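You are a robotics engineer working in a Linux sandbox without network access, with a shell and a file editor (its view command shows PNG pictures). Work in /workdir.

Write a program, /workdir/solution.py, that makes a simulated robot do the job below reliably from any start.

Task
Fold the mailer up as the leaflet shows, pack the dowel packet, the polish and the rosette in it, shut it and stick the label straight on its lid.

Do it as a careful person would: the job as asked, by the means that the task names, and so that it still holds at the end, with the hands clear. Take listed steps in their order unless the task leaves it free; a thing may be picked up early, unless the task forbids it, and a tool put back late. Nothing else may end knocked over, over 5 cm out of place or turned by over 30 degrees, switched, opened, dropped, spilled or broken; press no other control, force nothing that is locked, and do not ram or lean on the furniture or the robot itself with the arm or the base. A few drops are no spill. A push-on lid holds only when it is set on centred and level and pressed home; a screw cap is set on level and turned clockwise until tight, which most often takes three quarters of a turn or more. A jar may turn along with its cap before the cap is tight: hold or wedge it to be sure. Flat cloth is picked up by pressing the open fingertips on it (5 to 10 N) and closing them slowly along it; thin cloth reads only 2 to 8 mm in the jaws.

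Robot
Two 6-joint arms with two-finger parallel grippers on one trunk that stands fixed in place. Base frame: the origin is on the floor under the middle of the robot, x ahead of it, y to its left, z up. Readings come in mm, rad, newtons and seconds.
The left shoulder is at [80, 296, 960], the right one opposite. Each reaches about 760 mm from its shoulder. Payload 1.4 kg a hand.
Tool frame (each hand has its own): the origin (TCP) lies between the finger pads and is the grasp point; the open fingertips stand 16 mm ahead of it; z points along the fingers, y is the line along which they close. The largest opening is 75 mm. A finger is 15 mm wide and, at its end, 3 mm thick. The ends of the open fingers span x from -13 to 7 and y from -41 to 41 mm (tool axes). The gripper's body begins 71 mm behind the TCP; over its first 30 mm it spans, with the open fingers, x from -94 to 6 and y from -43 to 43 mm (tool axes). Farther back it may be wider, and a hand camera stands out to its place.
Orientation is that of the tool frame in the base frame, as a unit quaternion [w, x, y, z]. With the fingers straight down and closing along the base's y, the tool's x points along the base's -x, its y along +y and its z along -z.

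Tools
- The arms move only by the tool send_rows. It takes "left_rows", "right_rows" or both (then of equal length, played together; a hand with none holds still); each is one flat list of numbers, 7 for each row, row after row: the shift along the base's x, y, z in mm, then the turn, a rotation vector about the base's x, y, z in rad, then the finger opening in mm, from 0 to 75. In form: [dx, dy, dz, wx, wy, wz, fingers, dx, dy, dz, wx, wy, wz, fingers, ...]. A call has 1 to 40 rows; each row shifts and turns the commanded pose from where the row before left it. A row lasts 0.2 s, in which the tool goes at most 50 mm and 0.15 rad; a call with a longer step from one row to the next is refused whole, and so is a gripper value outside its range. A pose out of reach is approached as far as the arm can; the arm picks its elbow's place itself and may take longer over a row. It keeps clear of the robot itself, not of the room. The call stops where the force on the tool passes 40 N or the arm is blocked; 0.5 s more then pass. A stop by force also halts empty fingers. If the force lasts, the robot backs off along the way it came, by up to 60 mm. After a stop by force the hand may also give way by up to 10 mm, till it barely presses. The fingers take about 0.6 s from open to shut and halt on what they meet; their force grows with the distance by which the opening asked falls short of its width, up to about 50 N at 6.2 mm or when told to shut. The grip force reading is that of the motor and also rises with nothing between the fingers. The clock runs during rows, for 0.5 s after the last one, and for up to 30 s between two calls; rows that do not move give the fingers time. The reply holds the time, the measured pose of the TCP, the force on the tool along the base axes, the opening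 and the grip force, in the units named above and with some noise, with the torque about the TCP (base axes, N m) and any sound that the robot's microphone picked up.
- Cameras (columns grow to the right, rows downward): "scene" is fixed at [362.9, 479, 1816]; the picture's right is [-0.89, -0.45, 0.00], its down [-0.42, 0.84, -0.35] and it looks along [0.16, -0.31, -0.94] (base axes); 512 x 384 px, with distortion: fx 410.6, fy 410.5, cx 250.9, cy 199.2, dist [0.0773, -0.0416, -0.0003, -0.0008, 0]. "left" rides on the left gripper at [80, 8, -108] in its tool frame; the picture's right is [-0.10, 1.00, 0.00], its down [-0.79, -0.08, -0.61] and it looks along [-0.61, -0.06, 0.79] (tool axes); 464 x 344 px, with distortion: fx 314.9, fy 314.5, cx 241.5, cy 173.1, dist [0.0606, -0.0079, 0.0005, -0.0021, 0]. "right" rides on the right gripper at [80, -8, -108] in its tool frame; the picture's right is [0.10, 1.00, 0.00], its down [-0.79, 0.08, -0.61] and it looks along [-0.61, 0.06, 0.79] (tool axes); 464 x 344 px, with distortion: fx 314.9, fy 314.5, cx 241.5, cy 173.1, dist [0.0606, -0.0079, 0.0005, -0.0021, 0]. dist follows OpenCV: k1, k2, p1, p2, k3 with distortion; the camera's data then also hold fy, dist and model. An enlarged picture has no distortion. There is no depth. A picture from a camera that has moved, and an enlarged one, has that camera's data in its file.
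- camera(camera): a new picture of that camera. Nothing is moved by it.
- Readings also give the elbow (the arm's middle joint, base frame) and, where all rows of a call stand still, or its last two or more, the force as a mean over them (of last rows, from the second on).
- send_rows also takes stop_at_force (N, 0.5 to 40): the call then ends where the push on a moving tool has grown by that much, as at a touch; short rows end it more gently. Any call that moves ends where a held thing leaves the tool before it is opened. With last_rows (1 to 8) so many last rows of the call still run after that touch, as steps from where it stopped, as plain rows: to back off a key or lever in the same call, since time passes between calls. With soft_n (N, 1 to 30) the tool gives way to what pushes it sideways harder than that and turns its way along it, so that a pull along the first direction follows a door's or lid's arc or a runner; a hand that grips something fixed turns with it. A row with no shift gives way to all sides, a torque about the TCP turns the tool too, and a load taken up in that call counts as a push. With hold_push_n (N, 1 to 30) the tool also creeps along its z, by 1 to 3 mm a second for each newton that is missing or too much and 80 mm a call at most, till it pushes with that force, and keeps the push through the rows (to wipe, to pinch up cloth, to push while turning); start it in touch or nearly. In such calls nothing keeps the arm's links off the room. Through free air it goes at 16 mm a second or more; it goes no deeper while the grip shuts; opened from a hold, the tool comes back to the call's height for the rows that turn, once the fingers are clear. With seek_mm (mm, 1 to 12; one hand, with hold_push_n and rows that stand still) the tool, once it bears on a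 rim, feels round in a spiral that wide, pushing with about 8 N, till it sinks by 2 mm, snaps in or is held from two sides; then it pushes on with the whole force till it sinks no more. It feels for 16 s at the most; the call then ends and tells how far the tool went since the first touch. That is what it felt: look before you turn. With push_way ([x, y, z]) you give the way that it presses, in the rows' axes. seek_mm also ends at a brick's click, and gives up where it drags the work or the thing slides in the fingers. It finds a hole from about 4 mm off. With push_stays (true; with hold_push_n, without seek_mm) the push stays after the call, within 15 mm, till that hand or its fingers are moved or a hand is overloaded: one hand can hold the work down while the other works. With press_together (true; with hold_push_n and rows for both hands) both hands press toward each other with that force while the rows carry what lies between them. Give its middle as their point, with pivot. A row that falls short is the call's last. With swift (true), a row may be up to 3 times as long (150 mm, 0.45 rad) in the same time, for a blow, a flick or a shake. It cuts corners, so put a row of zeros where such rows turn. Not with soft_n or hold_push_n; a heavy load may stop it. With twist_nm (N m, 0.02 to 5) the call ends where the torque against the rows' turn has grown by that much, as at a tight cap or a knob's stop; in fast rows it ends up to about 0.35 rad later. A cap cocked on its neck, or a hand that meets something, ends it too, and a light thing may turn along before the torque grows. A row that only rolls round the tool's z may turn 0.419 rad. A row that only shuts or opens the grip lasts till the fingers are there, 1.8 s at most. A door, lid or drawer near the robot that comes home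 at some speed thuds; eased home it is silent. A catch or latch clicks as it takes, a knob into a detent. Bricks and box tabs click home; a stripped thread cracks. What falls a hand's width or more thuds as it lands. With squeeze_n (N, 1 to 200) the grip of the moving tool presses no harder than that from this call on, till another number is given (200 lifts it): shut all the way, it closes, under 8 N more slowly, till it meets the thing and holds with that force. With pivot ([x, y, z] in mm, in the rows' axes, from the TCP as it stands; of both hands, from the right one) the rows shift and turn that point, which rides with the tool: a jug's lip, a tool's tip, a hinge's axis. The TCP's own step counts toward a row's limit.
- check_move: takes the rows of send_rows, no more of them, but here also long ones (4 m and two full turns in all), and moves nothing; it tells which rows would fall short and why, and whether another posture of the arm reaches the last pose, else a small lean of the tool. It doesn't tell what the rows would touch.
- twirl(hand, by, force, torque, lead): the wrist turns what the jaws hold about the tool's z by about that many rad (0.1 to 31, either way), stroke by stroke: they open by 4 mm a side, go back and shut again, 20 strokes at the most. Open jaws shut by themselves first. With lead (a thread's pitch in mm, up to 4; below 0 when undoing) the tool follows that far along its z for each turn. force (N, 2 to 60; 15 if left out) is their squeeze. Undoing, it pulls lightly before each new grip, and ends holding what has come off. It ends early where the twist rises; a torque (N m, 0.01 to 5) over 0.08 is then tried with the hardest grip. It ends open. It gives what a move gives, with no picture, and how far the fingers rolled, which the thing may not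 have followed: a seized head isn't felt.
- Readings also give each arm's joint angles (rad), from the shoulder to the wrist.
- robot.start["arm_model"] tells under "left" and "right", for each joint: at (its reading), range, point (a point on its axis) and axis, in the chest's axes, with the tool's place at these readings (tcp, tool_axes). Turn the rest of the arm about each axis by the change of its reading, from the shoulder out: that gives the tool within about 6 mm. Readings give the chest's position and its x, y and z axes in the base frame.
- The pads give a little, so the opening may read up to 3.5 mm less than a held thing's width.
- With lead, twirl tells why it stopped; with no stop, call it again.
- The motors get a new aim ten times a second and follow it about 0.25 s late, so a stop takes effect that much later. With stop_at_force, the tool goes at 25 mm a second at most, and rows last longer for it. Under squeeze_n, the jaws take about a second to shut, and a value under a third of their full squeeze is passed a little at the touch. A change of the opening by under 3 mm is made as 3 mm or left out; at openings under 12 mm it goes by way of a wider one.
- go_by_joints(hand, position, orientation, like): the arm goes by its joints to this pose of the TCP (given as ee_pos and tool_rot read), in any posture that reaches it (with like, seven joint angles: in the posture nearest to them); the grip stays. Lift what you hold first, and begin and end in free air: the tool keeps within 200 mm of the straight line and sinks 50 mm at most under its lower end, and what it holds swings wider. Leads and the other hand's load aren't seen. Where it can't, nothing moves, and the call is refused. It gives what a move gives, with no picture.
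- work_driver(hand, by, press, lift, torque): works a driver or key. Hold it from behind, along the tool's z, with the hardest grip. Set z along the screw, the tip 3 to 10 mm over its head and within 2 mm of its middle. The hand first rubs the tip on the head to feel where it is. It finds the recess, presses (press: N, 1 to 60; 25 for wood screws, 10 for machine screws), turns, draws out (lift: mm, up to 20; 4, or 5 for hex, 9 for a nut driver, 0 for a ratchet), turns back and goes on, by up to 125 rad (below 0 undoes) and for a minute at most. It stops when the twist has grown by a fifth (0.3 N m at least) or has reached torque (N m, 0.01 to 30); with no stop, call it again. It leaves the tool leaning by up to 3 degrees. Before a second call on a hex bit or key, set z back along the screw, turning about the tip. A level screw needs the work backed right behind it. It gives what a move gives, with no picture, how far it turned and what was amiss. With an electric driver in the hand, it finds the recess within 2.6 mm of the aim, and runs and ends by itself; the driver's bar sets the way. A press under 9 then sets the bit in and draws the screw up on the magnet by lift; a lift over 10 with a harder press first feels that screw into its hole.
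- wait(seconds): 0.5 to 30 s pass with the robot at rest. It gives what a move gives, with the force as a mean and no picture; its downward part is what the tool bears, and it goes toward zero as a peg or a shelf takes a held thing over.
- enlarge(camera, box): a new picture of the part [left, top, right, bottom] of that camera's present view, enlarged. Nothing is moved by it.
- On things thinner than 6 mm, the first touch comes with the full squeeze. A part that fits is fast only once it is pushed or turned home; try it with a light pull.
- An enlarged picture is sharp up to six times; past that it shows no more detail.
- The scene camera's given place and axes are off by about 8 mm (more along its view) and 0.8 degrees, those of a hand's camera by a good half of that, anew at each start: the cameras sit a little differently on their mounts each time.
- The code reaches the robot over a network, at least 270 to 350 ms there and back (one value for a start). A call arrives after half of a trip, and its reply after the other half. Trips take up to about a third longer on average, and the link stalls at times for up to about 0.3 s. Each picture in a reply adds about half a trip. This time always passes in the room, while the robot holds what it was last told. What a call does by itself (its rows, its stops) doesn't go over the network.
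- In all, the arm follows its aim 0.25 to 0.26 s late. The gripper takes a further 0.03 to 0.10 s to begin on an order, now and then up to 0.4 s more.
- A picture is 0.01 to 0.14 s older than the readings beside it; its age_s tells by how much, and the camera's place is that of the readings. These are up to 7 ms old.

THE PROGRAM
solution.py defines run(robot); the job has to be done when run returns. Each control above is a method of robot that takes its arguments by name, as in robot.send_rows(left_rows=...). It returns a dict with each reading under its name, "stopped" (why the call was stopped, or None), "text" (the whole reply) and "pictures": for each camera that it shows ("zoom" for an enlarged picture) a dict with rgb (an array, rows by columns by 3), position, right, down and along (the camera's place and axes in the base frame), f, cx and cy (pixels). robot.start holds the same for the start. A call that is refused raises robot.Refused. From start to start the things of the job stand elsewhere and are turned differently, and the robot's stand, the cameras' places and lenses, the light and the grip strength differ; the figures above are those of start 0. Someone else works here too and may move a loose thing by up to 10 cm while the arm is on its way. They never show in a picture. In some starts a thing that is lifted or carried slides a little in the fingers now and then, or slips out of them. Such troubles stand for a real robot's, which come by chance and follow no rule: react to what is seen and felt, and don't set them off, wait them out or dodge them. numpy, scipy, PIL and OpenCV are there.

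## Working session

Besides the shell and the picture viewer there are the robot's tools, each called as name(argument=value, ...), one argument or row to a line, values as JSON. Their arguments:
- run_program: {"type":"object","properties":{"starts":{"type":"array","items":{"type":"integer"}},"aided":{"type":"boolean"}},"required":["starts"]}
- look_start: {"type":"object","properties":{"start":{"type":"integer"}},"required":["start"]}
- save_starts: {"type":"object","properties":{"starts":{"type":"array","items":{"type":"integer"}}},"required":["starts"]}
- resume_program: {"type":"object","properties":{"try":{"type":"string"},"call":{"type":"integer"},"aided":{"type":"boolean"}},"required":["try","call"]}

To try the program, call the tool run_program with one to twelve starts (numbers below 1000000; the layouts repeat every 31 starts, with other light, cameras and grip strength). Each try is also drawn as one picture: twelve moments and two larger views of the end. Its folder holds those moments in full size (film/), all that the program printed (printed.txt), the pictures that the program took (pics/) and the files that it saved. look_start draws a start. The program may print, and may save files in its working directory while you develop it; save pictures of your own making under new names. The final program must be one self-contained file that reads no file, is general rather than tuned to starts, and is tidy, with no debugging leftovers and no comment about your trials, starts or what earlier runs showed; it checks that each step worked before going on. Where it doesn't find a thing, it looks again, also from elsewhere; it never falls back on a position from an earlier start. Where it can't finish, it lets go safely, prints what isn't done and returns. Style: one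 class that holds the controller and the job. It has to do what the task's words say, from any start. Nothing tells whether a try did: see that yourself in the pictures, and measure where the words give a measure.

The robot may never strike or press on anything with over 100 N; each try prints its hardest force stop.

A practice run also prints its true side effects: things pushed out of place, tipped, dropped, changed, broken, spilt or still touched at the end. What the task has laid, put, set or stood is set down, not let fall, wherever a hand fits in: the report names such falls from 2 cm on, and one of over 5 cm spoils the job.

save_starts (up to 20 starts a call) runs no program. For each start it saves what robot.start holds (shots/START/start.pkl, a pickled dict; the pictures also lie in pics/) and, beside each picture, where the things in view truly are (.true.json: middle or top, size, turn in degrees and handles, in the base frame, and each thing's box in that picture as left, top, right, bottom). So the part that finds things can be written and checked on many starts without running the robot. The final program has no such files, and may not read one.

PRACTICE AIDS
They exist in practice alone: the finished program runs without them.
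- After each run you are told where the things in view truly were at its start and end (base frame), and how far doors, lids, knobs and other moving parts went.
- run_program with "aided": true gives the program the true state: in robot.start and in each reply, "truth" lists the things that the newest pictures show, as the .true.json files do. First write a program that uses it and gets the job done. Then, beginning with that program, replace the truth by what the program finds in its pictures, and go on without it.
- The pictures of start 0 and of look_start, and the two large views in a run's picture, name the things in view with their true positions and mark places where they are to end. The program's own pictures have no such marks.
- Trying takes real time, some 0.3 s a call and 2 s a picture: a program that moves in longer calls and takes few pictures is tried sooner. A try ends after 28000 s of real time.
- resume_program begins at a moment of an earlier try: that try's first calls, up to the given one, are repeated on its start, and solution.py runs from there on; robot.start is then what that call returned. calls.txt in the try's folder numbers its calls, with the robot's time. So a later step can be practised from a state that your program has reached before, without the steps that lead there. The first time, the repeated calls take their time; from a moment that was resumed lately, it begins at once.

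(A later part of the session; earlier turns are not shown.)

```bash
cd /workdir/dev; cat src/80_job.py
```

```text
    # ---------------------------------------------------------------- the job

    def look_round(self):
        """Find the things that are still to be packed, and all else that is in the way."""
        self.park(*SIDES)
        pic = self.look()
        if self.label is None:
            self.note_label(self.find_label(pic))
        self.things.update({name: thing for name, thing in self.find_things(pic).items() if name not in self.packed})
        self.find_clutter(pic)

    def get_ready(self):
        """Find all things, and calibrate both arms and all cameras on the flat blank."""
        self.park(*SIDES)
        self.sightings, self.fix = [], {hand: ARM_USUAL.copy() for hand in SIDES}
        self.place = self.find_blank(self.look())
        if self.place is None:
            raise Failure("the blank cannot be found")
        M, origin = box_frame(self.place)
        pic = self.zoom(origin + M @ BALANCE, 640)
        self.place = self.fit_edges([pic], (20, 14, 9, 6, 3, 2), (15, 5))["place"]
        self.note("sight", self.sight(pic), self.place)
        self.find_table(self.look())
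        self.look_round()
        for hand in SIDES:
            self.survey(hand)
            self.park(hand)
            self.check_unmoved()
        self.label = None
        self.find_table(self.look())
        self.look_round()
        self.check()

    def next_folds(self, angles, best):
        """The folds that may come next: their names, their works, their actions, and what should or may come of them."""
        def end_height(name):
            face, reach, _ = ROWS[name]
            return placed(angles, face, (PANELS[name]["hinge"] + reach * PANELS[name]["out"]) * [1, 1, 0])[2]

        def swing(name, top):
            return fold(f"raise the {name}", partial(self.swing_work, angles, name, top), self.swing, {name: sprung(top)})

        def side_fold(side):
            outer, bend = f"{side} outer wall", bend_of(angles, side)
            if bend >= 55:
                return fold(f"roll the {outer}", partial(self.roll_work, angles, side), self.roll,
                            side_wall(side, 89, 179), side_wall(side, 48, 115))
            if end_height(outer) < 7 and angles[outer] < 45:
                return fold(f"lift the {outer}", partial(self.scoop_work, angles, outer), self.scoop, {outer: 12})
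            return fold(f"crease the {outer}", partial(self.crease_work, angles, side), self.crease,
                        side_wall(side, 18, 73), side_wall(side, 48, 20))

        if end_height("front wall") < 5.5:
            return [fold("lift the front wall", partial(self.notch_work, angles), self.lift_by_notch, {"front wall": 15})]
        if best["front wall"] < 33:
            return [swing("front wall", 88)]
        if end_height("back wall") < 8:
            return [fold("lift the lid", partial(self.scoop_work, angles, "back wall"), self.scoop, {"back wall": 0, "lid": 7})]
        if best["back wall"] < 82:
            return [swing("back wall", 158)]
        if best["front wall"] < 81:
            return [swing("front wall", 166)]
        sides = [side for side in SIDES if not locked(angles, side)]
        ears = [fold(f"turn in the {ear}", partial(self.flap_work, angles, ear, 158), self.swing, {ear: 92, PANELS[ear]["parent"]: 68})
                for ear in (f"{side} {end} ear" for side in sides for end in ("back", "front")) if angles[ear] < 72]
        walls = [fold(name, partial(self.upright_work, angles, wall), self.swing, {wall: 82})
                 for wall, least in (("back wall", 73), ("front wall", 76)) for name in [f"set the {wall} upright"]
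                 if angles[wall] < least - 2 * self.tries[name] and len(sides) == 2]
        straight = [side for side in sides if bend_of(angles, side) < 55]
        failed = sum(self.tries[f"crease the {side} outer wall"] for side in straight)
        if straight and angles["back wall"] > self.upright(angles) + max(2.5 - 3 * failed, 0) + 2 * self.tries["lean the lid back"]:
            walls.append(fold("lean the lid back", partial(self.lean_work, angles), self.swing,
                              {"back wall": self.upright(angles) - 2}))
        return ears or walls or [side_fold(side) for side in straight or sides]

    def next_flaps(self, angles, best):
        """The folds that may come next on the lid."""
        if angles["lid"] + angles["back wall"] > 176:
            return []
        if angles["tuck"] < 68:
            return [fold("fold the tuck", partial(self.tuck_work, angles, 160), self.swing, {"tuck": 94})]
        wings = [fold(f"fold the {wing}", partial(self.flap_work, angles, wing, 168), self.swing, {wing: 97})
                 for wing in (f"{side} wing" for side in SIDES) if angles[wing] < 88]
        return wings or [fold("shut the lid", partial(self.shut_work, angles), self.shut,
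                              {"lid": 90, "tuck": 90, "back wall": 90}, {"lid": 40})]

    def relocate(self, works):
        """Slide the mailer to where the first of these pieces of work can be done, and as many more as can be."""
        self.tries["slide"] += 1
        self.look_round()
        places, costs, first_leg = self.routes()
        best = self.best_place(works, places, costs)
        if best is None:
            raise Failure("there is no place at which the hands reach the mailer")
        target = places[best]
        for _ in range(6):
            offsets = np.c_[places[:, :2] - target[:2], 3 * wrap(places[:, 2] - target[2])]
            leg = first_leg(np.linalg.norm(offsets, axis=1).argmin())
            self.note("target", target, leg and (leg[0], len(leg[2]), leg[2][-1]))
            if leg is None:
                return
            self.slide(*leg)
            self.check()
            if np.linalg.norm(np.r_[self.place[:2] - target[:2], 3 * wrap(self.place[2] - target[2])]) < 30:
                return
            places, costs, first_leg = self.routes()

    def outlook(self, next_folds, count=6):
        """The works of the folds ahead, if each comes out as it should."""
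        angles, best, works = self.angles, self.best, []
        while len(works) < count and (folds := next_folds(angles, best)):
            works.append(folds[0][1]())
            angles = {**angles, **folds[0][3][0]}
            best = {name: max(best[name], angle) for name, angle in angles.items()}
        return works

    def fold_once(self, next_folds):
        """Make one of the next folds, or slide the mailer to where that can be done; tells whether any was left."""
        self.best = {name: max(self.best[name], angle) for name, angle in self.angles.items()}
        folds = next_folds(self.angles, self.best)
        for name, lay_out, action, outcomes in folds:
            work = lay_out()
            work["cost"] += min(self.tries[name], 2) * self.rng.uniform(-2, 2, len(work["cost"]))
            plan = self.choose(work, self.place)
            self.note("fold", name, plan and plan["score"])
            if plan and plan["score"] > -12 - 10 * self.tries["slide"]:
                self.begin(name)
                self.carry_out(plan, action)
                self.mark("done")
                self.check(*outcomes)
                self.mark(name)
                return True
        if folds:
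            self.relocate(self.outlook(next_folds))
            self.mark("relocated")
        return bool(folds)

    def begin(self, name):
        """Count a try at something, and give up what never comes out right."""
        self.tries[name] += 1
        self.tries["slide"] = 0
        if self.tries[name] > 9:
            raise Failure(f"it does not work to {name}")

    def search(self, hand, find, near):
        """What a function finds in a hand's pictures: first where it is thought to be, then all over the table."""
        spots = [vec(self.edge + x, y, TABLE) for x, y in ((120, -330), (320, -330), (320, -110), (120, -110), (220, 110))]
        for spot in spots if near is None else [near, near, *spots]:
            q, _, Rs = self.views(hand, spot, 15, (220, 320))
            if len(q):
                self.travel(hand, q[np.argmin(4 * Rs[:, 2, 2] + np.abs(q - self.aim[hand]).max(1))], 75)
                if found := find(self.look(hand)):
                    return found
        return None

    def locate(self, name):
        """Find a thing on the table from above, and then more exactly with the right hand's camera; tells whether it is there."""
        self.look_round()
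        self.note("from above", name, name in self.things and (self.things[name]["middle"].round(1), self.things[name]["yaw"], self.things[name]["match"]))
        found = self.search("right", lambda pic: self.find_things(pic).get(name), self.things.get(name, {}).get("middle"))
        self.note("from near", name, found and (found["middle"].round(1), found["yaw"], found["match"]), self.truth.get(name))
        if found:
            self.things[name] = found
            self.map_room()
        return bool(found)

    def pack(self, name):
        """One try at packing a thing; tells whether it is still to be packed."""
        if not self.locate(name):
            raise Failure(f"the {name} cannot be found")
        work = self.pack_work(self.angles, name)
        plan = self.choose(work, self.place)
        self.note("pack", name, plan and (plan["score"], plan["settings"]))
        if plan is None:
            self.relocate([work] + [self.pack_work(self.angles, other) for other in self.things if other != name])
            self.mark("relocated")
            return True
        self.begin(f"pack the {name}")
        grip = plan["settings"][5]
        if self.fetch(name, grip):
            thing = self.things.pop(name)
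            self.map_room()
            try:
                self.set_down(name, plan)
            finally:
                if name not in self.packed and self.holding(name):
                    self.put_back(thing, grip)
            self.check()
            self.mark("packed")
        return name not in self.packed

    def take_label(self):
        """One try at taking the label off its feeder, once the lid is within reach; tells whether it is still there."""
        self.look_round()
        if self.label:
            self.note_label(self.find_label(self.zoom(self.label[0], 330)))
        else:
            self.note_label(self.search("right", self.find_label, None))
        if not self.label:
            raise Failure("the label cannot be found")
        work = self.label_work(self.angles, *self.label_grips())
        plan = self.choose(work, self.place)
        if plan is None:
            self.relocate([work, self.dab_work(self.angles, LABEL_SPOT)])
            return True
        hand, grip = plan["hand"], plan["settings"][2]
        self.note("label", hand, plan["settings"], plan["score"], self.label, self.truth.get("label"))
        self.begin("take the label")
        self.note_label(self.search(hand, self.find_label, self.label[0]))
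        self.note("near", self.label)
        if self.peel(hand, grip):
            self.carried = {hand: grip}
        return not self.carried

    def lay_label(self):
        """One try at laying the label on the lid; tells whether it is still held."""
        (hand, grip), = self.carried.items()
        work = self.label_work(self.angles, hand, [(0, grip)])
        plan = self.choose(work, self.place)
        if plan is None:
            self.relocate([work])
        else:
            self.lay(hand, *plan["settings"][1:])
        return bool(self.carried)

    def label_on_lid(self):
        """The label's middle in the box's frame, and how far it is from straight."""
        self.check()
        M, origin = box_frame(self.place)
        found = self.find_label(self.zoom(origin + M @ LABEL_SPOT, 330), LABEL_SPOT[2])
        found = found or self.search("right", partial(self.find_label, height=LABEL_SPOT[2]), origin + M @ LABEL_SPOT)
        self.note("on lid", found and ((found[0] - origin) @ M, wrap(found[1] - self.place[2], 90)), self.truth.get("label"))
        if not found or (np.abs((found[0] - origin) @ M)[:2] > (70, 25)).any():
            raise Failure("the label is not on the lid")
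        return (found[0] - origin) @ M, wrap(found[1] - self.place[2], 90)

    def press_label(self):
        """One try at pressing the label on; tells whether that is still to be done."""
        work = self.dab_work(self.angles, self.label_on_lid()[0])
        plan = self.choose(work, self.place)
        if plan is None:
            self.relocate([work])
            return True
        self.carry_out(plan, self.dab)
        if abs(skew := self.label_on_lid()[1]) > 5:
            print(f"Not done: the label sits {abs(skew):.0f} degrees askew.")
        return False

    def persist(self, step):
        """Repeat a step while something is left of it; after a failure, take stock and try again."""
        failure, failures = None, 0
        while failures < 6:
            try:
                if failure and step != self.get_ready:
                    self.check()
                if self.tries["slide"] > 6:
                    raise Failure("the mailer cannot be slid to where the hands reach it")
                if not step():
                    return
                failure = None
            except Failure as error:
                failure, failures = error, failures + 1
                self.note("FAILURE", error, self.where(error))
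        raise failure

    def steps(self):
        return {"find the blank": self.get_ready, "fold up the tray": partial(self.fold_once, self.next_folds),
                **{f"pack the {name}": partial(self.pack, name) for name in THINGS},
                "shut the mailer": partial(self.fold_once, self.next_flaps), "take the label": self.take_label,
                "lay it on the lid": self.lay_label, "press it on": self.press_label}

    def run(self):
        steps = self.steps()
        try:
            for name in list(steps):
                self.persist(steps[name])
                del steps[name]
                self.mark("STEP " + name)
        except Failure as failure:
            print(f"Not done: {', '.join(steps)}, because {failure}.")
        for hand in self.away[::-1]:
            try:
                self.park(hand)
            except Failure as failure:
                print(f"Not done: clear the {hand} hand away, because {failure}.")


def run(robot):
    MailerJob(robot).run()
```

```bash
cd /workdir/dev; cat src/20_arm.py
```

```text
class MailerJob:
    """The controller of both arms, and the job."""

    def __init__(self, robot):
        self.robot = robot
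        self.now = robot.start
        self.lens = robot.start["pictures"]
        self.rng = np.random.default_rng(0)
        self.chain, self.mount, self.fix, self.apex = {}, {}, {}, {}
        self.aim, self.command, self.friction, self.doubt, self.way, self.grip = {}, {}, {}, {}, {}, {}
        self.scene_fix, self.corrected = np.zeros(6), {hand: 0 * Z for hand in SIDES}
        self.sightings, self.away = [], list(SIDES)
        self.place, self.angles = None, dict.fromkeys(NAMES[1:], 0.0)
        self.best, self.tries, self.clicks = dict(self.angles), Counter(), 0
        self.edge, self.end, self.clutter, self.things = 0.0, -1000.0, np.zeros((0, 3)), {}
        self.label, self.feeder, self.packed, self.carried = None, np.zeros((0, 3)), {}, {}
        self.map_room()
        for hand in SIDES:
            self.chain[hand] = self.read_chain(robot.start["arm_model"][hand])
            self.fix[hand] = np.zeros(len(ARM_ERRORS))
            self.chain[hand]["zero"] += self.chain[hand]["at"] - self.solve(hand, *self.true_pose(
                hand, self.chain[hand]["at"])[:2])[0]
            self.fix[hand] = ARM_USUAL.copy()
            self.aim[hand], self.command[hand] = self.joints(hand), self.joints(hand)
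            self.friction[hand], self.doubt[hand], self.way[hand] = FRICTION.copy(), np.diag(DOUBT ** 2), np.zeros(6)
            self.grip[hand] = 75.0
            p, R = self.forward(hand, self.aim[hand])[:2]
            self.mount[hand] = R.T @ (self.lens[hand]["position"] - p), R.T @ camera_axes(self.lens[hand])

    # ---------------------------------------------------------------- kinematics

    def read_chain(self, model):
        lift = vec(*self.now["chest position"]).round(-1)
        axes, points = unit(np.array(model["axis"], float)[JOINTS]), np.array(model["point"])[JOINTS] + lift
        u, _, vt = np.linalg.svd(np.array(model["tool_axes"], float).T)
        tcp, wrist = np.array(model["tcp"]) + lift, points[4] + axes[4] * dot(points[5] - points[4], axes[4])
        foot = vec(*points[0, :2], points[1, 2])
        return dict(at=np.array(model["at"])[JOINTS], range=np.array(model["range"])[JOINTS], point=points, axis=axes,
                    tcp=tcp, R=u @ vt, foot=foot, hand=(tcp - wrist) @ u @ vt + TIP, zero=np.zeros(6),
                    sign=np.where([1, 0, 0, 0, 1, 1], -np.sign(axes[0, 2]), 1),
                    bones=np.linalg.norm(np.diff([foot, *points[1:4], wrist], axis=0), axis=1))

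    def forward(self, hand, q):
        """TCP pose by the motors' model, with the joints' points and axes."""
        c = self.chain[hand]
        R, t, points, axes = np.eye(3), np.zeros(3), [], []
        for point, axis, angle in zip(c["point"], c["axis"], q - c["at"]):
            points.append(R @ point + t)
            axes.append(R @ axis)
            R = R @ exp(axis * angle)
            t = points[-1] - R @ point
        return R @ c["tcp"] + t, R @ c["R"], np.array(points), np.array(axes)

    def true_pose(self, hand, q, fix=None):
        """Fingertip pose with the calibration applied, and its Jacobian."""
        fix = self.fix[hand] if fix is None else fix
        p, R, points, axes = self.forward(hand, q + fix[:6])
        sag = fix[18:21] * levers(p, R, points, axes) / 100
        move = sag @ cross(axes[1:4], p - points[1:4]) + fix[21:25] @ unit(np.diff(points[:5], axis=0))
        tilt = exp(fix[9:12])
        R = tilt @ exp(sag @ axes[1:4]) @ R
        tip = tilt @ (p + move - MIDDLE) + MIDDLE + fix[6:9] + R @ TIP
        return tip, R, np.vstack([cross(axes, p + R @ TIP - points).T, axes.T])

    def solve(self, hand, tips, Rs):
        """Rough joint angles for many poses at once, and how far they keep from the joints' limits."""
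        c, fix = self.chain[hand], self.fix[hand]
        tilt, (offset, upper, fore, knuckle) = exp(fix[9:12]), c["bones"] + fix[21:25]
        Rs = tilt.T @ Rs
        w = (tips - MIDDLE - fix[6:9]) @ tilt + MIDDLE - Rs @ c["hand"] - c["foot"]
        out = unit(w * [1, 1, 0])
        side, z = cross(Z, out), Rs[..., 2]
        pitch = np.arctan2(dot(z, out), z[..., 2]) % (2 * np.pi)
        r, h = dot(w, out) - offset - knuckle * np.sin(pitch), w[..., 2] - knuckle * np.cos(pitch)
        bend = np.arccos(np.clip((r * r + h * h - upper ** 2 - fore ** 2) / (2 * upper * fore), -1, 1))
        lean = np.arctan2(r, h) - np.arctan2(fore * np.sin(bend), upper + fore * np.cos(bend))
        q = np.stack([-np.arctan2(out[..., 1], out[..., 0]), lean, bend, pitch - lean - bend,
                      np.arcsin(np.clip(dot(z, side), -1, 1)),
                      np.arctan2(-dot(Rs[..., 0], side), dot(Rs[..., 1], side))], -1)
        q = q * c["sign"] + c["zero"] - fix[:6]
        low, high = c["range"].T
        return q, np.minimum(np.minimum(q - low, high - q).min(-1), bend - 0.3)

    def balls(self, hand, q, opening):
        """Centres of the balls that cover an arm, for many joint angles at once."""
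        c, fix = self.chain[hand], self.fix[hand]
        a = np.moveaxis((q + fix[:6] - c["zero"]) * c["sign"], -1, 0)[..., None]
        out = X * np.cos(a[0]) - Y * np.sin(a[0])
        side = cross(Z, out)
        bones = c["bones"] + fix[21:25]
        points = [c["foot"] + bones[0] * out]
        for length, pitch in zip(bones[1:], np.cumsum(a[1:4], 0)):
            along = out * np.sin(pitch) + Z * np.cos(pitch)
            points.append(points[-1] + length * along)
        z, y = along * np.cos(a[4]) + side * np.sin(a[4]), side * np.cos(a[4]) - along * np.sin(a[4])
        y = y * np.cos(a[5]) + cross(y, z) * np.sin(a[5])
        local = HAND[:, :3] + c["hand"] + np.multiply.outer(opening, HAND[:, 3])[..., None] * Y / 2
        links = [points[i] + u * (points[i + 1] - points[i]) + off * cross(along, side) for i, u, off, _ in ARM]
        centres = np.concatenate([points[3][..., None, :] + local @ np.stack([cross(y, z), y, z], -2),
                                  np.stack(links, -2)], -2)
        return (centres - MIDDLE) @ exp(fix[9:12]).T + MIDDLE + fix[6:9]

    def inverse(self, hand, tip, R, q=None):
        """Joint angles for a true fingertip pose."""
        weight = vec(1, 1, 1, 120, 120, 120)
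        low, high = self.chain[hand]["range"].T + [[0.03], [-0.03]]
        low[2] += 0.25
        q = np.clip(self.solve(hand, tip, R)[0] if q is None else q, low, high)
        for _ in range(30):
            p1, R1, J = self.true_pose(hand, q)
            e = np.r_[tip - p1, log(R @ R1.T)] * weight
            if np.linalg.norm(e) < 0.05:
                break
            J = J * weight[:, None]
            step = np.linalg.solve(J.T @ J + 10 * np.eye(6), J.T @ e)
            q = np.clip(q + step * min(1.0, 0.4 / np.abs(step).max()), low, high)
        if np.linalg.norm(e) > 5:
            raise Failure(f"the {hand} hand cannot reach {np.round(tip)}")
        return q

    def joints(self, hand):
        """The motors' angles, steadied with the reading of the TCP."""
        q = np.array(self.now[hand + "_joint angles"], float)[JOINTS]
        p, _, points, axes = self.forward(hand, q)
        J = cross(axes, p - points).T
        return q + J.T @ np.linalg.solve(J @ J.T + 200 ** 2 * np.eye(3), self.now[hand + "_ee_pos"] - p)

    def links(self, hand):
        return self.joints(hand) - PLAY * self.way[hand]

    def pose(self, hand):
        return self.true_pose(hand, self.links(hand))[:2]

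    def goal(self, hand):
        return self.true_pose(hand, self.aim[hand])[:2]

    def width(self, hand):
        return self.now[hand + "_gripper_width"]

    # ---------------------------------------------------------------- motion

    def call(self, name, **args):
        try:
            reply = getattr(self.robot, name)(**args)
        except self.robot.Refused as refusal:
            self.aim = {hand: self.links(hand) for hand in SIDES}
            raise Failure(f"the robot refused a call ({refusal})") from None
        if "left_ee_pos" in reply:
            self.now = reply
            self.clicks += "click" in reply["text"]
        return reply

    def play(self, hand, plan, **options):
        """Send a list of (commanded joint angles, opening); tells whether the hand got to its end."""
        for first in range(0, len(plan), 40):
            commands, openings = zip((self.command[hand], None), *plan[first:first + 40])
            poses = [self.forward(hand, command)[:2] for command in commands]
            rows = [float(value) for (p0, R0), (p1, R1), opening in zip(poses, poses[1:], openings[1:])
                    for value in (*(p1 - p0), *log(R1 @ R0.T), opening)]
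            reply = self.call("send_rows", **{hand + "_rows": rows}, **options)
            self.command[hand], self.grip[hand] = commands[-1], openings[-1]
            if reply["stopped"]:
                # A stop makes both arms slack, so one that was pressing has to press again.
                other = OTHER[hand]
                command, aim = self.command[other], self.aim[other]
                self.resync(hand)
                self.resync(other)
                if np.abs(command - aim).max() > 0.07:
                    self.aim[other] = aim
                    self.play(other, [(q, self.grip[other]) for q in np.linspace(self.command[other], command, 10)[1:]])
                return False
            if short := re.search(r"out of reach.*?row (\d+).*?short by ([\d.]+) mm", reply["text"]):
                row = int(short[1])
                share = min(float(short[2]) / (np.linalg.norm(poses[row][0] - poses[row - 1][0]) + 0.1), 1)
                self.resync(hand)
                self.command[hand] = commands[row] + (commands[row - 1] - commands[row]) * share
                return False
        return True

    def resync(self, hand):
        self.command[hand], self.aim[hand] = self.joints(hand), self.links(hand)
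        self.doubt[hand][:6, :6] += np.diag((4 * DOUBT[:6]) ** 2)

    def burden(self, hand, q):
        """How the joints' friction scales with the weight that they bear in a posture."""
        return np.r_[1, (0.05, 0.6, 0.85) + np.abs(levers(*self.forward(hand, q))) / (400, 700, 330), 1, 1]

    def track(self, hand, path):
        """Commands that take the joints along (angles, opening, force), ahead of their friction, and ease out."""
        plan, last, at = [], self.command[hand], self.links(hand)
        lead = np.clip((last - at) / (self.friction[hand] * self.burden(hand, at) + PLAY), -1, 1)
        for q, grip, force in path:
            friction, moves = self.friction[hand] * self.burden(hand, q), np.abs(q - at) > DEADBAND
            self.way[hand] = np.where(moves, np.sign(q - at), self.way[hand])
            lead, at = np.where(moves, self.way[hand], lead), np.where(moves, q, at)
            steps = [at + lead * (friction + PLAY)]
            if force is not None:
                give = self.true_pose(hand, q)[2][:3].T @ force / STIFFNESS
                ahead = np.where(np.abs(q - self.aim[hand]) > 4e-4, lead, np.tanh(give / 0.005))
                steps = [q + give + ahead * (friction + PLAY)]
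            if not plan and np.abs(steps[0] - q + self.aim[hand] - last).max() > 0.01:
                steps.insert(0, steps[0] - q + self.aim[hand])
            for step in steps:
                (p0, R0), (p1, R1) = self.forward(hand, last)[:2], self.forward(hand, step)[:2]
                n = int(max(np.linalg.norm(p1 - p0) / 46, np.linalg.norm(log(R1 @ R0.T)) / 0.135)) + 1
                plan += [(last + (step - last) * (i + 1) / n, grip) for i in range(n)]
                last = step
            self.aim[hand] = q
        before = plan[-2][0] if len(plan) > 1 else self.command[hand]
        return plan[:-1] + [(before + share * (last - before), plan[-1][1]) for share in (0.55, 0.85, 1, 1)]

    def learn_friction(self, hand, before, most=np.inf):
        """After a move through free air, the joints' lags show their friction and where the command truly stands.

        If the hand ends more than so many mm off its goal, it is the command that is in doubt."""
        if np.linalg.norm(self.pose(hand)[0] - self.goal(hand)[0]) > most:
            self.doubt[hand][:6, :6] += np.diag((10 * DOUBT[:6]) ** 2)
        q, way = self.joints(hand), self.way[hand]
        burden, inverse = way * self.burden(hand, q), np.linalg.inv(self.true_pose(hand, q)[2])
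        surplus = self.command[hand] - q - burden * self.friction[hand]
        k = (np.abs(q - before) > 0.002) | (way * surplus > 0)
        H, P = np.c_[inverse, np.diag(burden)][k], self.doubt[hand] + np.diag(DRIFT ** 2)
        noise = inverse[k] * (DOUBT[:6] / 3) ** 2 @ inverse[k].T + 0.0025 ** 2 * np.eye(k.sum())
        gain = P @ H.T @ np.linalg.inv(H @ P @ H.T + noise)
        change = gain @ surplus[k]
        self.command[hand], self.doubt[hand] = self.command[hand] - inverse @ change[:6], P - gain @ H @ P
        self.friction[hand] = np.clip(self.friction[hand] + change[6:], 0.4 * FRICTION, 2 * FRICTION)

    def trace(self, hand, stops, step):
        """Joint path along straight lines through stops of (tip, axes, opening, force); None keeps a value."""
        q, grip, path = self.aim[hand], self.grip[hand], []
        p0, R0 = self.goal(hand)
        for stop in stops:
            p1, R1, opening, force = (*stop, None, None, None)[:4]
            p1, R1 = p0 if p1 is None else p1, R0 if R1 is None else R1
            start, grip = grip, grip if opening is None else float(opening)
            spin = log(R1 @ R0.T)
            n = int(max(np.linalg.norm(p1 - p0) / step, np.linalg.norm(spin) / min(0.12, step / 100),
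                        abs(grip - start) / (2 * step))) + 1
            for u in (np.arange(n) + 1) / n:
                q = self.inverse(hand, p0 + (p1 - p0) * u, exp(spin * u) @ R0, q)
                path.append((q, start + (grip - start) * u, force))
            p0, R0 = p1, R1
        return path

    def move(self, hand, *stops, step=15.0, exact=None, rest=0, **options):
        """Go through some stops; tells whether nothing stopped the hand.

        With exact (mm), the move ends in free air and is repeated till the tips are that near their goal."""
        before, plan = self.joints(hand), self.track(hand, self.trace(hand, stops, step))
        if not self.play(hand, plan + plan[-1:] * (1 if exact else rest), **options):
            return False
        for again in (True, True, True, False) if exact else ():
            self.learn_friction(hand, before)
            (p, R), (goal, axes), before = self.pose(hand), self.goal(hand), self.joints(hand)
            if not again or np.linalg.norm(np.r_[p - goal, 50 * log(R @ axes.T)]) < exact:
                break
            if not self.play(hand, self.track(hand, [(self.aim[hand], self.grip[hand], None)])):
                return False
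        return True

    def map_room(self, without=None):
        """Work out how far each place over the table is from all that stands on it, but for the mailer."""
        groups = [thing["points"] for name, thing in self.things.items() if name != without]
        index = np.round((np.concatenate([self.clutter, self.feeder, *groups]) - GRID[0, 0]) / (2 * CELL)).astype(int)
        free = np.ones((*GRID[::2, ::2].shape[:2], 64), bool)
        free[tuple(index[((index >= 0) & (index < free.shape)).all(1)].T)] = free[-1, -1, -1] = False
        self.room = 2 * CELL * distance_transform_edt(free).astype(np.float32) - 2

    def clearance(self, points):
        """How far points are from the robot's stand and from the things on the table."""
        x, y, z = np.moveaxis(points, -1, 0)
        plate = np.hypot(np.maximum(x - 182, 0), np.maximum(z - 865, 0))
        feet = np.hypot(np.maximum(np.hypot(x - 60, np.abs(y) - 300) - 76, 0), np.maximum(z - 985, 0))
        index = np.moveaxis(points - GRID[0, 0], -1, 0) / (2 * CELL)
        return np.min([plate, feet, map_coordinates(self.room, index, order=1, mode="nearest")], 0)

    def gaps(self, balls, card=None, place=None, other=None, touch=0.0):
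        """Each ball's distance from the table, the card, the robot's body, the other things and the other arm."""
        gap = np.hypot(np.maximum(balls[..., 2] - TABLE, 0), np.maximum(self.edge - balls[..., 0], 0))
        if card is not None:
            M, origin = box_frame(place)
            gap = np.minimum(gap, card.query((balls - origin) @ M, distance_upper_bound=100)[0] - CARD / 2)
        gap += touch
        gap[..., :UPPER_ARM] = np.minimum(gap[..., :UPPER_ARM], self.clearance(balls[..., :UPPER_ARM, :]))
        if other is not None:
            gap = np.minimum(gap, (cdist(balls.reshape(-1, 3), other) - RADII).min(1).reshape(gap.shape))
        return gap - RADII

    def surroundings(self, hand):
        other = self.balls(OTHER[hand], self.links(OTHER[hand]), self.width(OTHER[hand]))
        card = None if self.place is None else cKDTree(card_points(self.angles))
        return card, self.place, other

    def free_route(self, hand, goal, opening, load, wanted):
        """Postures that lead to a goal round whatever is in the way: two trees grow toward each other."""
        start, around = self.aim[hand], self.surroundings(hand)
        low, high = self.chain[hand]["range"].T + [[0.1], [-0.1]]
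        low[2] += 0.45

        def spare(q):
            return self.gaps(self.balls(hand, q, opening), *around) - load * (np.arange(len(RADII)) < 2)

        def advance(a, b):
            q = line(a, b, 0.035)
            needs = [np.minimum(gap + 40 * np.abs(q - end).max(1)[:, None], margin) for end, gap in ends]
            blocked = (spare(q) < np.minimum(*needs)).any(1)
            return np.r_[[a], q][blocked.argmax() * 3 // 4] if blocked.any() else b

        def backed(q, scatter):
            _, R, J = self.true_pose(hand, q)
            shift = self.rng.random(2) @ [Z, -R[:, 2]] + self.rng.normal(0, 0.25, 3)
            return q + scatter * np.clip(np.linalg.solve(J, np.r_[70 * shift, self.rng.normal(0, 0.06, 3)]), -0.6, 0.6)

        ends, trees = [(end, spare(end) - 1.5) for end in (start, goal)], ([[start]], [[goal]])
        for i in range(900):
            margin = np.interp(i, (100, 500), (wanted, 11))
            if i % 4 < 2:
                tree = trees[1 - i % 2]
                target = backed(tree[self.rng.integers(len(tree))][-1], min(i, 1))
            else:
                target = start + (goal - start) * self.rng.random() + self.rng.normal((0, -0.4, 0, 0.25, 0, 0), 0.3)
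            target, halves = np.clip(target, low, high), []
            for tree in trees[::1 if i % 2 else -1]:
                route = min(tree, key=lambda route: np.abs(route[-1] - target).sum())
                halves.append(route + [advance(route[-1], target)])
                target = halves[-1][-1]
                if np.abs(target - route[-1]).max() > 0.02:
                    tree.append(halves[-1])
            if np.array_equal(halves[0][-1], halves[1][-1]):
                route, short = (halves[0] + halves[1][-2::-1])[::1 if i % 2 else -1], [start]
                while len(route) > 1:
                    skip = next((n for n in range(len(route) - 1, 1, -1) if advance(route[0], route[n]) is route[n]), 1)
                    route = route[skip:]
                    short.append(route[0])
                return short
        raise Failure(f"the {hand} arm finds no free way")

    def travel(self, hand, goal, opening=None, load=0.0):
        """Go by the joints through free air; a load reaches that far round the fingertips."""
        opening = self.grip[hand] if opening is None else opening
        for margin in (25, 45, 60):
            route = self.free_route(hand, goal, opening, load, margin)
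            self.away = [other for other in self.away if other != hand] + [hand]
            path = [(q, opening, None) for a, b in zip(route, route[1:]) for q in line(a, b, 0.075)]
            plan, before = self.track(hand, path), self.joints(hand)
            if self.play(hand, plan + plan[-1:]):
                return self.learn_friction(hand, before, 25)
        raise Failure(f"the {hand} arm met something on its way")

    def go(self, hand, tip, R, opening=None, load=0.0):
        self.travel(hand, self.inverse(hand, tip, R), opening, load)

    def park(self, *hands):
        """Take these hands aside, the one that moved last first."""
        for hand in [hand for hand in self.away[::-1] if hand in hands]:
            out = vec(0.45, -0.9 * SIDES[hand], 0)
            self.go(hand, self.chain[hand]["foot"] + 270 * out, turn(Z, heading(out)) @ DOWN)
            self.away.remove(hand)
            self.fix[hand][6:9] -= self.corrected[hand]
            self.corrected[hand] = 0 * Z
```

```bash
cd /workdir/dev; cat src/60_fold.py
```

```text
    # ---------------------------------------------------------------- the ways of the fingers

    @staticmethod
    def base_area(xs=(-70, 70), ys=(-36, 36)):
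        return [(*xs, *ys, 0)]

    @staticmethod
    def side_areas(angles):
        """Where the side walls can be held down while they lie flat."""
        return [(s * inner, s * outer, -38, 38, drawback) for side, s in SIDES.items()
                for inner, outer, drawback in ((103, 140, 2), (158, 190, 3))
                if angles[f"{side} outer wall"] < 4 and bend_of(angles, side) < 8]

    def scoop_work(self, angles, name):
        """The pad of an open finger catches the far edge of a row of flat panels and lifts them round a crease."""
        panel = PANELS[name]
        push, reach = -panel["out"], ROWS[name][1]

        def script(across, tilt, lean, flip):
            R = pusher(push, tilt, lean, flip)
            hinge = (panel["hinge"] + across * panel["axis"] + flip * 35 * R[:, 1]) * [1, 1, 0] + sole(R, 70) * Z
            way = [stop(hinge - (reach + 5) * push + height * Z, R, 70) for height in (40, 0)]
            for angle in np.linspace(0, 40, 6):
                tipped = turn(panel["axis"], angle)
                force = tipped @ (5 * push + (angle > 0) * panel["moment"] / reach * Z)
                way.append(stop(hinge - reach * tipped @ push, R, 70, {name: angle}, force))
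            return way

        choices = [(abs(lean) / 8 + (tilt - 5) / 6, across, tilt, lean, flip) for across, tilt, lean, flip in
                   product((-27, 27), (5, 14), (-24, -12, 0, 12, 24), (1, -1))]
        return self.lay_out(angles, [name], script, choices, self.presses(self.base_area()))

    def crease_work(self, angles, side):
        """The shut fingers raise a side wall, bend its upper part over the ears and press that down outside them."""
        s, names = SIDES[side], [f"{side} {part}" for part in ("outer wall", "wall top", "inner wall")]
        # The three creases' angles, the fingertips' distance from the last one, and their push.
        marks = [(92, 20, 6, 34, 1.5), (92, 38, 8, 36, 2), (92, 56, 10, 34, 2), (92, 72, 10, 28, 2), (90, 84, 10, 26, 2.5),
                 (74, 72, 8, 23, 1.5), (60, 84, 10, 22, 2), (46, 98, 10, 22, 2.5), (32, 110, 10, 22, 2.5),
                 (17, 122, 10, 22, 3), (2, 138, 10, 22, 3)]

        def script(across, tilt, lean, flip):
            way = self.swing_way(angles, names[0], 88, -s * across, (tilt, -10), lean, flip)
            R = pusher(-s * X, 17, lean, flip)
            for *folds, reach, push in marks:
                folds = dict(zip(names, folds))
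                tip, normal = touching({**angles, **folds}, names[2], vec(s * (153 + reach), across, 0), R, 0)
                way.append(stop(tip, R, 0, folds, push * normal))
            return way + [stop(tip - 25 * normal, R), stop(tip - 25 * normal + 25 * s * X + 20 * Z, R)]

        choices = [(lean / 10 + (45 - tilt) / 5 + abs(y) / 12, y, tilt, -s * lean, flip) for y, tilt, lean, flip in
                   product((-24, -12, 0), (45, 35), (5, 15, 25, 35), (1, -1))]
        return self.lay_out(angles, row_and_ears(side), script, choices, self.presses(self.base_area((-10 * s, -70 * s))))

    def notch_work(self, angles):
        """The fingers spread in the front wall's notch and lift the wall."""
        hinge = PANELS["front wall"]["hinge"]

        def script(share, lean, flip):
            R = pusher(X, 0, lean, flip)
            way = [stop(vec(0, -105, height), R) for height in (40, 0)]
            for angle in np.linspace(0, 45, 6):
                tipped = turn(X, -angle)
                grip = hinge + tipped @ (-46 * Y)
                held = turn(X, -share * angle)
                way.append(stop(grip + held @ vec(0, -6.4, -1.5), held @ R, 18, {"front wall": angle},
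                                tipped @ Z * min(angle / 8, 1) * PANELS["front wall"]["moment"] / 46))
            return way

        choices = [(10 * (0.6 - share) + abs(lean) / 3, share, lean, flip)
                   for share, lean, flip in product((0.6, 0.4, 0.2), (-2, -8, -15), (1, -1))]
        return self.lay_out(angles, ["front wall"], script, choices, self.presses(self.base_area(ys=(-30, 15))))

    @staticmethod
    def swing_way(angles, name, top, across, tilts, lean, flip):
        """The shut fingers go under the end of a raised row of panels and push it round its first crease."""
        panel, rest, (last, length, near) = PANELS[name], angles[name], ROWS[name]
        way = []
        for angle in rest + (top - rest) * np.linspace(0, 1, int((top - rest) / 14) + 3) ** 1.2:
            reach = np.interp(angle, (75, 120), (length - 13, near))
            point = (panel["hinge"] + across * panel["axis"] + reach * panel["out"]) * [1, 1, 0]
            chain = [n for n in PANELS[last]["chain"]
                     if name in PANELS[n]["chain"] and (point - PANELS[n]["hinge"]) @ panel["out"] > 0]
            R = pusher(-panel["out"], np.interp(angle, (45, 130), tilts), lean, flip)
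            push = spring(name, rest, angle) / (reach + 3)
            folds = {**bowed(angles, chain[:-1], point, push), name: angle}
            tip, normal = touching({**angles, **folds}, chain[0], point, R, 0)
            tip[2] = max(tip[2], 1.5 + sole(R))
            way.append(stop(tip, R, 0, folds, push * normal))
        first = way[0]
        outside = first["tip"] + np.interp(rest, (15, 60), (26, 14)) * panel["out"] + 14 * max(-cos(rest), 0) * Z
        return [stop(outside + 45 * Z + 8 * panel["out"], first["R"]), stop(outside, first["R"])] + way

    def swing_work(self, angles, name, top):
        areas = self.side_areas(angles) + ([] if top > 130 else self.base_area())
        offsets = (-75, -30, 30, 75) if name == "front wall" else (-52, 0, 52)
        choices = [(abs(lean) / 10 + abs(tilts[0] - 45) / 5, across, tilts, lean, flip) for across, tilts, lean, flip in
                   product(offsets, ((45, 45), (45, 20), (35, 0)), (-35, -15, 0, 15, 35), (1, -1))]
        return self.lay_out(angles, [name], partial(self.swing_way, angles, name, top), choices, self.presses(areas))

    @staticmethod
    def upright(angles):
        """How far the back wall may rise without bringing the wings into the way of a side wall that is still straight."""
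        straight = any(bend_of(angles, side) < 55 for side in SIDES)
        return max(89 - 0.53 * angles["lid"], 80) if straight else 90

    def lean_work(self, angles):
        """A back wall that has risen too far is pushed back by way of its lid."""
        def script(across, tilt, lean, flip):
            R, way = pusher(Y, tilt, lean, flip), []
            for share in np.linspace(-0.1, 1, 6):
                folds = {"back wall": angles["back wall"] + share * (self.upright(angles) - 18 - angles["back wall"]),
                         "lid": angles["lid"] - 9 * share}
                tip, normal = touching({**angles, **folds}, "lid", vec(across, 185, CARD), R, 0)
                way.append(stop(tip, R, 0, folds, abs(share) * normal))
            return [stop(way[0]["tip"] - 12 * Y - back * R[:, 2], R) for back in (45, 0)] + way

        choices = [(abs(lean) / 10 + abs(across) / 40, across, tilt, lean, flip)
                   for across, tilt, lean, flip in product((-45, 0, 45), (35, 45, 55), (-30, -15, 0, 15, 30), (1, -1))]
        return self.lay_out(angles, ["lid"], script, choices, self.presses(self.base_area() + self.side_areas(angles)))

    def upright_work(self, angles, name):
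        """A creased wall that has been pushed back is pushed upright: the back wall by way of a wing of its lid."""
        if name == "front wall":
            return self.swing_work(angles, name, 93)

        def script(side, tilt, lean, flip):
            R, way = pusher(-Y, tilt, -SIDES[side] * lean, flip), []
            for angle in np.linspace(angles[name] - 3, self.upright(angles) + 1, 6):
                tip, normal = touching({**angles, name: angle}, f"{side} wing", vec(SIDES[side] * 106, 165, 0), R, 0)
                way.append(stop(tip, R, 0, {name: angle}, 0.4 * normal))
            return [stop(way[0]["tip"] + 10 * Y - back * R[:, 2], R) for back in (45, 0)] + way

        choices = [(abs(lean - 50) / 10, side, tilt, lean, flip)
                   for side, tilt, lean, flip in product(SIDES, (-10, 5, 20, 35), (20, 35, 50, 65), (1, -1))]
        return self.lay_out(angles, [name], script, choices, self.presses(self.base_area() + self.side_areas(angles)))

    def flap_work(self, angles, name, top):
        """The shut fingers sweep an ear or a wing round toward the panel that bears it, which gives way a little."""
        panel, rest, wall = PANELS[name], angles[name], PANELS[name]["parent"]
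        point, inward = vec(panel["hinge"][0], 1.05 * panel["hinge"][1], 0) + 31 * panel["out"], -PANELS[wall]["out"]
        gives = (13, 0, -17) if wall == "lid" else (6, 0, -10)
        steps = [{name: angle, wall: angles[wall] + np.interp(angle - rest, (0, 15), (0, 1))
                  * np.interp(angle, (20, 90, 150), gives)} for angle in np.linspace(rest, top, 10)]

        def script(slope, veer, roll):
            way = []
            for folds in steps:
                R = tool_axes(-panel["out"] * cos(slope) - Z * sin(slope), inward) @ turn(Z, roll)
                R = turn(cross(panel["out"], inward), np.interp(folds[name], (30, 130), veer)) @ R
                tip, normal = touching({**angles, **folds}, name, point, R, 0)
                way.append(stop(tip, R, 0, folds, normal * spring(name, rest, folds[name]) / 31))
            first = way[0]
            outside = first["tip"] + 10 * (panel["out"] * sin(rest) - inward * cos(rest))
            return [stop(outside - back * first["R"][:, 2], first["R"]) for back in (55, 0)] + way

        slopes = (15, 25, 35, 45) if wall == "lid" else (30, 42, 55, 70)
        choices = [(abs(slope - slopes[2]) / 15 + abs(veer[0]) / 10 + (roll % 180 > 0), slope, veer, roll) for slope, veer, roll
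                   in product(slopes, ((0, 0), (0, 30), (-20, -20), (-20, 10), (15, 35)), range(0, 360, 45))]
        return self.lay_out(angles, [name], script, choices,
                            self.clamps(SIDES, True) if wall == "lid" else self.presses(self.base_area() + self.side_areas(angles)))

    def roll_work(self, angles, side):
        """One finger raises a creased side wall and backs it, while the other pushes its inner part over and down."""
        s, names = SIDES[side], [f"{side} {part}" for part in ("outer wall", "wall top", "inner wall")]
        outer, top, inner = (angles[name] for name in names)
        # The two upper creases' angles, the pad's distance from the last one, the hand's least tilt, the push.
        steps = [*np.linspace((top, inner, 38, 10, 0), (80, 70, 43, 10, 2.2), 6),
                 (76, 86, 38, 5, 2.4), (68, 104, 32, 0, 2.4), (64, 116, 27, 0, 2.4)]

        def script(across, flatter, lean, flip):
            way, steep = [], np.interp(top + inner, (55, 80), (60, 50)) - flatter
            for angle in np.linspace(outer - 3, 89, 5):
                R = pusher(-s * X, np.interp(angle, (40, 80), (45, steep)), lean, flip)
                pad, normal = touching({**angles, names[0]: angle}, names[0], vec(s * 133, across, 0), R, -flip)
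                way.append(stop(pad + flip * 37 * R[:, 1], R, 74, {names[0]: angle}, normal * (angle - outer) / 35))
            for *folds, reach, least, push in steps:
                folds, point = dict(zip(names, (89, *folds))), vec(s * (153 + reach), across, 0)
                x, _, z = placed({**angles, **folds}, names[2], point)
                slant = max(least, heading((96 - s * x, z - 41)))
                R = pusher(-s * X, slant, lean, flip)
                pad, normal = touching({**angles, **folds}, names[2], point, R, flip)
                opening = (max(95 - s * pad[0], 0) + 1) / cos(slant)
                way.append(stop(pad - flip * opening / 2 * R[:, 1], R, opening, folds, normal * push - 2 * s * X))
            first = way[0]
            start = [stop(first["tip"] + 8 * s * X - back * first["R"][:, 2], first["R"], 74) for back in (50, 0)]
            return start + way + [stop(way[-1]["tip"] - 55 * R[:, 2], R, 24, folds)]

        choices = [(lean / 10 + abs(y) / 12 + flatter / 2, y, flatter, -s * lean, flip) for y, flatter, lean, flip in
                   product((-24, -12, 0, 12), (0, 5), (5, 15, 25, 35), (1, -1))]
        return self.lay_out(angles, row_and_ears(side), script, choices, self.presses(self.base_area((-10 * s, -70 * s))),
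                            *[self.clamps([OTHER[side]])] * int(locked(angles, OTHER[side])))

    def tuck_work(self, angles, top):
        """While the other hand holds the lid, the shut fingers push the tuck round."""
        rest = angles["tuck"]

        def script(across, tilts, lean, flip):
            way = []
            for angle in np.linspace(rest, top, 11):
                R, folds = pusher(Y, np.interp(angle, (20, 120), tilts), lean, flip), {"tuck": angle}
                tip, normal = touching({**angles, **folds}, "tuck", vec(across, 238, 0), R, 0)
                way.append(stop(tip, R, 0, folds, normal * spring("tuck", rest, angle) / 36))
            outside = way[0]["tip"] - 12 * unit(way[0]["force"])
            return [stop(outside + height * Z, way[0]["R"]) for height in (45, 0)] + way

        choices = [(abs(lean) / 10 + abs(across) / 20 + tilts[0] / 5, across, tilts, lean, flip) for across, tilts, lean, flip in
                   product((-30, 0, 30), ((-10, 10), (5, 15), (20, 25)), (-30, -15, 0, 15, 30), (1, -1))]
        return self.lay_out(angles, ["tuck"], script, choices, self.clamps(lid=panel_frames(angles)["lid"]))

    def shut_work(self, angles):
        """The fingers straddle the crease between lid and tuck and bring it down, the tuck bent in to pass the front wall."""
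        upright = 90 - angles["back wall"]
        start = angles["lid"] - upright
        # The lid's and the tuck's angles, a pad's distance from the crease between them, and the slack in the jaws.
        marks = [(start, angles["tuck"], 22, 8), (start + 6, angles["tuck"] + 6, 22, 4)]
        marks += [(a, np.interp(a, (25, 41, 53, 62, 70), (106, 117, 122, 122, 116)), np.interp(a, (25, 48, 70), (24, 30, 25)), 0)
                  for a in np.linspace(np.clip(start + 12, 25, 62), 70, 8)]
        marks += [(71, 100, 32, None), (80, 96, 26, None), (89, 90, 22, None)]

        def script(tilts, lean, flip):
            way = []
            for lid, tuck, reach, slack in marks:
                folds = {"lid": lid + upright, "tuck": tuck}
                frames, R = panel_frames({**angles, **folds}), pusher(Y, np.interp(lid, (20, 55), tilts), lean, flip)
                (top, on_top), (front, on_front), closing = frames["lid"], frames["tuck"], flip * R[:, 1]
                force = top[:, 2] * spring("lid", angles["lid"], folds["lid"]) / 75
                if slack is None:
                    opening, tip = 56, top @ vec(0, 204 - reach, 0) + on_top - 28 * closing
                else:
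                    pad, push = front @ vec(0, 204 + reach, 0) + on_front, spring("tuck", angles["tuck"], tuck) / reach
                    opening = (on_top - pad) @ top[:, 2] / (closing @ top[:, 2]) + slack
                    tip, force = pad + opening / 2 * closing, force + push * (front[:, 2] + 0.3 * top[:, 2])
                way.append(stop(tip - 7 * abs(sin(lean)) * R[:, 2], R, opening, folds, force))
            above = [{**way[0], "tip": way[0]["tip"] + height * Z, "force": 0 * Z} for height in (45, 8)]
            return above + way + [{**way[-1], "tip": tip + 50 * Z}]

        choices = [(abs(lean) / 5 + abs(tilts[1] - 25) / 5 + (tilts[0] + 10) / 5, tilts, lean, flip) for tilts, lean, flip in
                   product(((-10, 15), (-10, 25), (0, 15), (0, 25)), (-20, -10, 0, 10, 20), (1, -1))]
        return self.lay_out(angles, ["lid"], script, choices)

    def grips(self, name):
        """Headings and leans in which the right hand can take a thing off the table, with their room to spare."""
        thing, (length, width, _) = self.things[name], THINGS[name]
        found = np.array(list(product(thing["yaw"] + np.arange(0, 360, 90 if width else 15), range(10, 61, 5))))
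        tips, Rs = (np.array(part) for part in zip(*(grip_pose(thing["middle"] * [1, 1, 0] + TABLE * Z, *grip) for grip in found)))
        q, slack = self.solve("right", np.stack([tips, tips + 70 * Z], 1), Rs[:, None])
        self.map_room(without=name)
        gaps = self.gaps(self.balls("right", q, 72.0), *self.surroundings("right")[:2]) + 9 * (np.arange(len(RADII)) < 6)
        self.map_room()
        spare = np.minimum(gaps.min((1, 2)), 60 * slack.min(1) - 3)
        return found[spare > 2], np.minimum(spare[spare > 2], 10)

    def pack_work(self, angles, name):
        """The right hand, leaning away from the lid, sets a thing down in the tray, clear of what is packed."""
        (length, width, height), (grips, spare), rng = THINGS[name], self.grips(name), np.random.default_rng(2)
        if not len(grips):
            raise Failure(f"the {name} is out of reach")
        card, packed = cKDTree(card_points(angles)), cKDTree(np.concatenate([[1e3 * Z], *self.packed.values()]))

        def script(x, y, heading, lean, grip, yaw):
            tip, R = grip_pose(vec(x, y, CARD + 1 + length / 2 * abs(sin(lean - grip[1]))), heading, lean)
            opening = (length if abs(cos(yaw - heading)) > 0.5 or not width else width) + 9
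            return [stop(tip + share * (Z - lean / 90 * Y), R, opening) for share in (95, 65, 40, 20, 0)]

        choices = []
        for n in rng.integers(len(grips), size=1500):
            x, y, heading, lean = rng.normal((*SPOTS[name], 0, grips[n, 1]), (6, 4, 12 if width else 20, 8))
            settings = x, y, heading, lean, grips[n], heading + self.things[name]["yaw"] - grips[n, 0]
            way, body = script(*settings), block((x, y), THINGS[name], settings[-1]) + (CARD - TABLE) * Z
            balls = np.array([s["tip"] + (HAND[:, :3] + np.outer(HAND[:, 3], Y) * s["opening"] / 2) @ s["R"].T for s in way])
            over_floor = balls[..., 2] > 15
            gap = min((card.query(balls)[0] - HAND[:, 4])[over_floor].min(), (packed.query(balls)[0] - HAND[:, 4]).min() + 3,
                      packed.query(body)[0].min(), *(np.r_[70, 49] - body[:, :2].max(0)), *(body[:, :2].min(0) + [70, 46]))
            if gap > 0 and abs(lean - grips[n, 1]) < 16:
                choices.append((20 - 2 * min(gap, 6) - spare[n] / 2 + abs(lean - grips[n, 1]) / 5
                                + np.hypot(*(vec(x, y) - SPOTS[name])) / 4 - 5, *settings))
        if not choices:
            raise Failure(f"there is no room for the {name}")
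        return dict(self.lay_out(angles, ["base"], script, sorted(choices, key=lambda choice: choice[0])[:120]), hands=["right"])

    def peel_way(self, tilt, lean, flip):
        """The fingertips' places on their way round the label's free end and up off the feeder, and the hand's axes."""
        middle, yaw = self.label
        inward = -turn(Z, yaw) @ X
        marks = np.array([(-45, 45), (-30, 0), (0, 0), (9, 22), (15, 36), (21, 50), (21, 85)])
        return middle + (LABEL[1] / 2 - OVERHANG) * inward + marks @ [inward, Z], pusher(inward, tilt, lean, flip)

    @staticmethod
    def lay_way(side, grip, reach=OVERHANG, aside=0.0, skew=0.0):
        """The label's far edge goes onto the lid, the rest is lowered round that edge, and the open jaws draw back."""
        ahead, R = side * Y, pusher(side * Y, 52, grip[1] + skew, grip[2])
        far = LABEL_SPOT + LABEL[1] / 2 * ahead - aside * cross(Z, ahead)
        tips = [far + reach * (Z * sin(slope) - ahead * cos(slope)) + height * Z
                for slope, height in ((38, 60), (38, 22), (38, 0), (23, 0), (11, 0), (3, 0))]
        opened = tips[-1] + 8 * grip[2] * R[:, 1]
        return [stop(tip, R) for tip in tips] + [stop(opened - back * ahead + up * Z, R, 16)
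                                                 for back, up in ((0, 0), (30, 0), (50, 45))]

    def label_grips(self):
        """The hand that best reaches the label on its feeder, and the grips in which it can take it, with their drawbacks."""
        found = []
        for hand, *grip in product(SIDES, (44, 52, 60), (-20, 0, 20), (1, -1)):
            q, slack = self.solve(hand, *self.peel_way(*grip))
            gaps = self.gaps(self.balls(hand, q, 34.0), *self.surroundings(hand)[:2])[:, 22:]
            spare = min(gaps.min(), 80 * slack.min() - 4, 10)
            if spare > 0:
                found.append((10 - spare + abs(grip[0] - 52) / 4 + abs(grip[1]) / 5, hand, grip))
        if not found:
            raise Failure("the label is out of reach")
        return min(found)[1], [(drawback, grip) for drawback, hand, grip in found if hand == min(found)[1]]

    def label_work(self, angles, hand, grips):
        """A hand lays the label on the lid, from the front or from behind."""
        choices = [(drawback, side, grip) for drawback, grip in grips for side in (1, -1)]
        return dict(self.lay_out(angles, ["base"], self.lay_way, choices), hands=[hand])

    def dab_work(self, angles, middle):
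        """Both fingertips press the label down, from one end to the other."""
        def script(side, lean, flip):
            R = pusher(X, 0, lean, flip)
            tips = [middle + side * y * Y + sole(R) * Z for y in (30, 10, -10, -30)]
            return [stop(tip, R, 28) for tip in (tips[0] + 45 * Z, *tips, tips[-1] + 45 * Z)]

        choices = [(abs(lean) / 10 + (side < 0), side, lean, flip)
                   for side, lean, flip in product((1, -1), range(-45, 46, 15), (1, -1))]
        return self.lay_out(angles, ["base"], script, choices)
```

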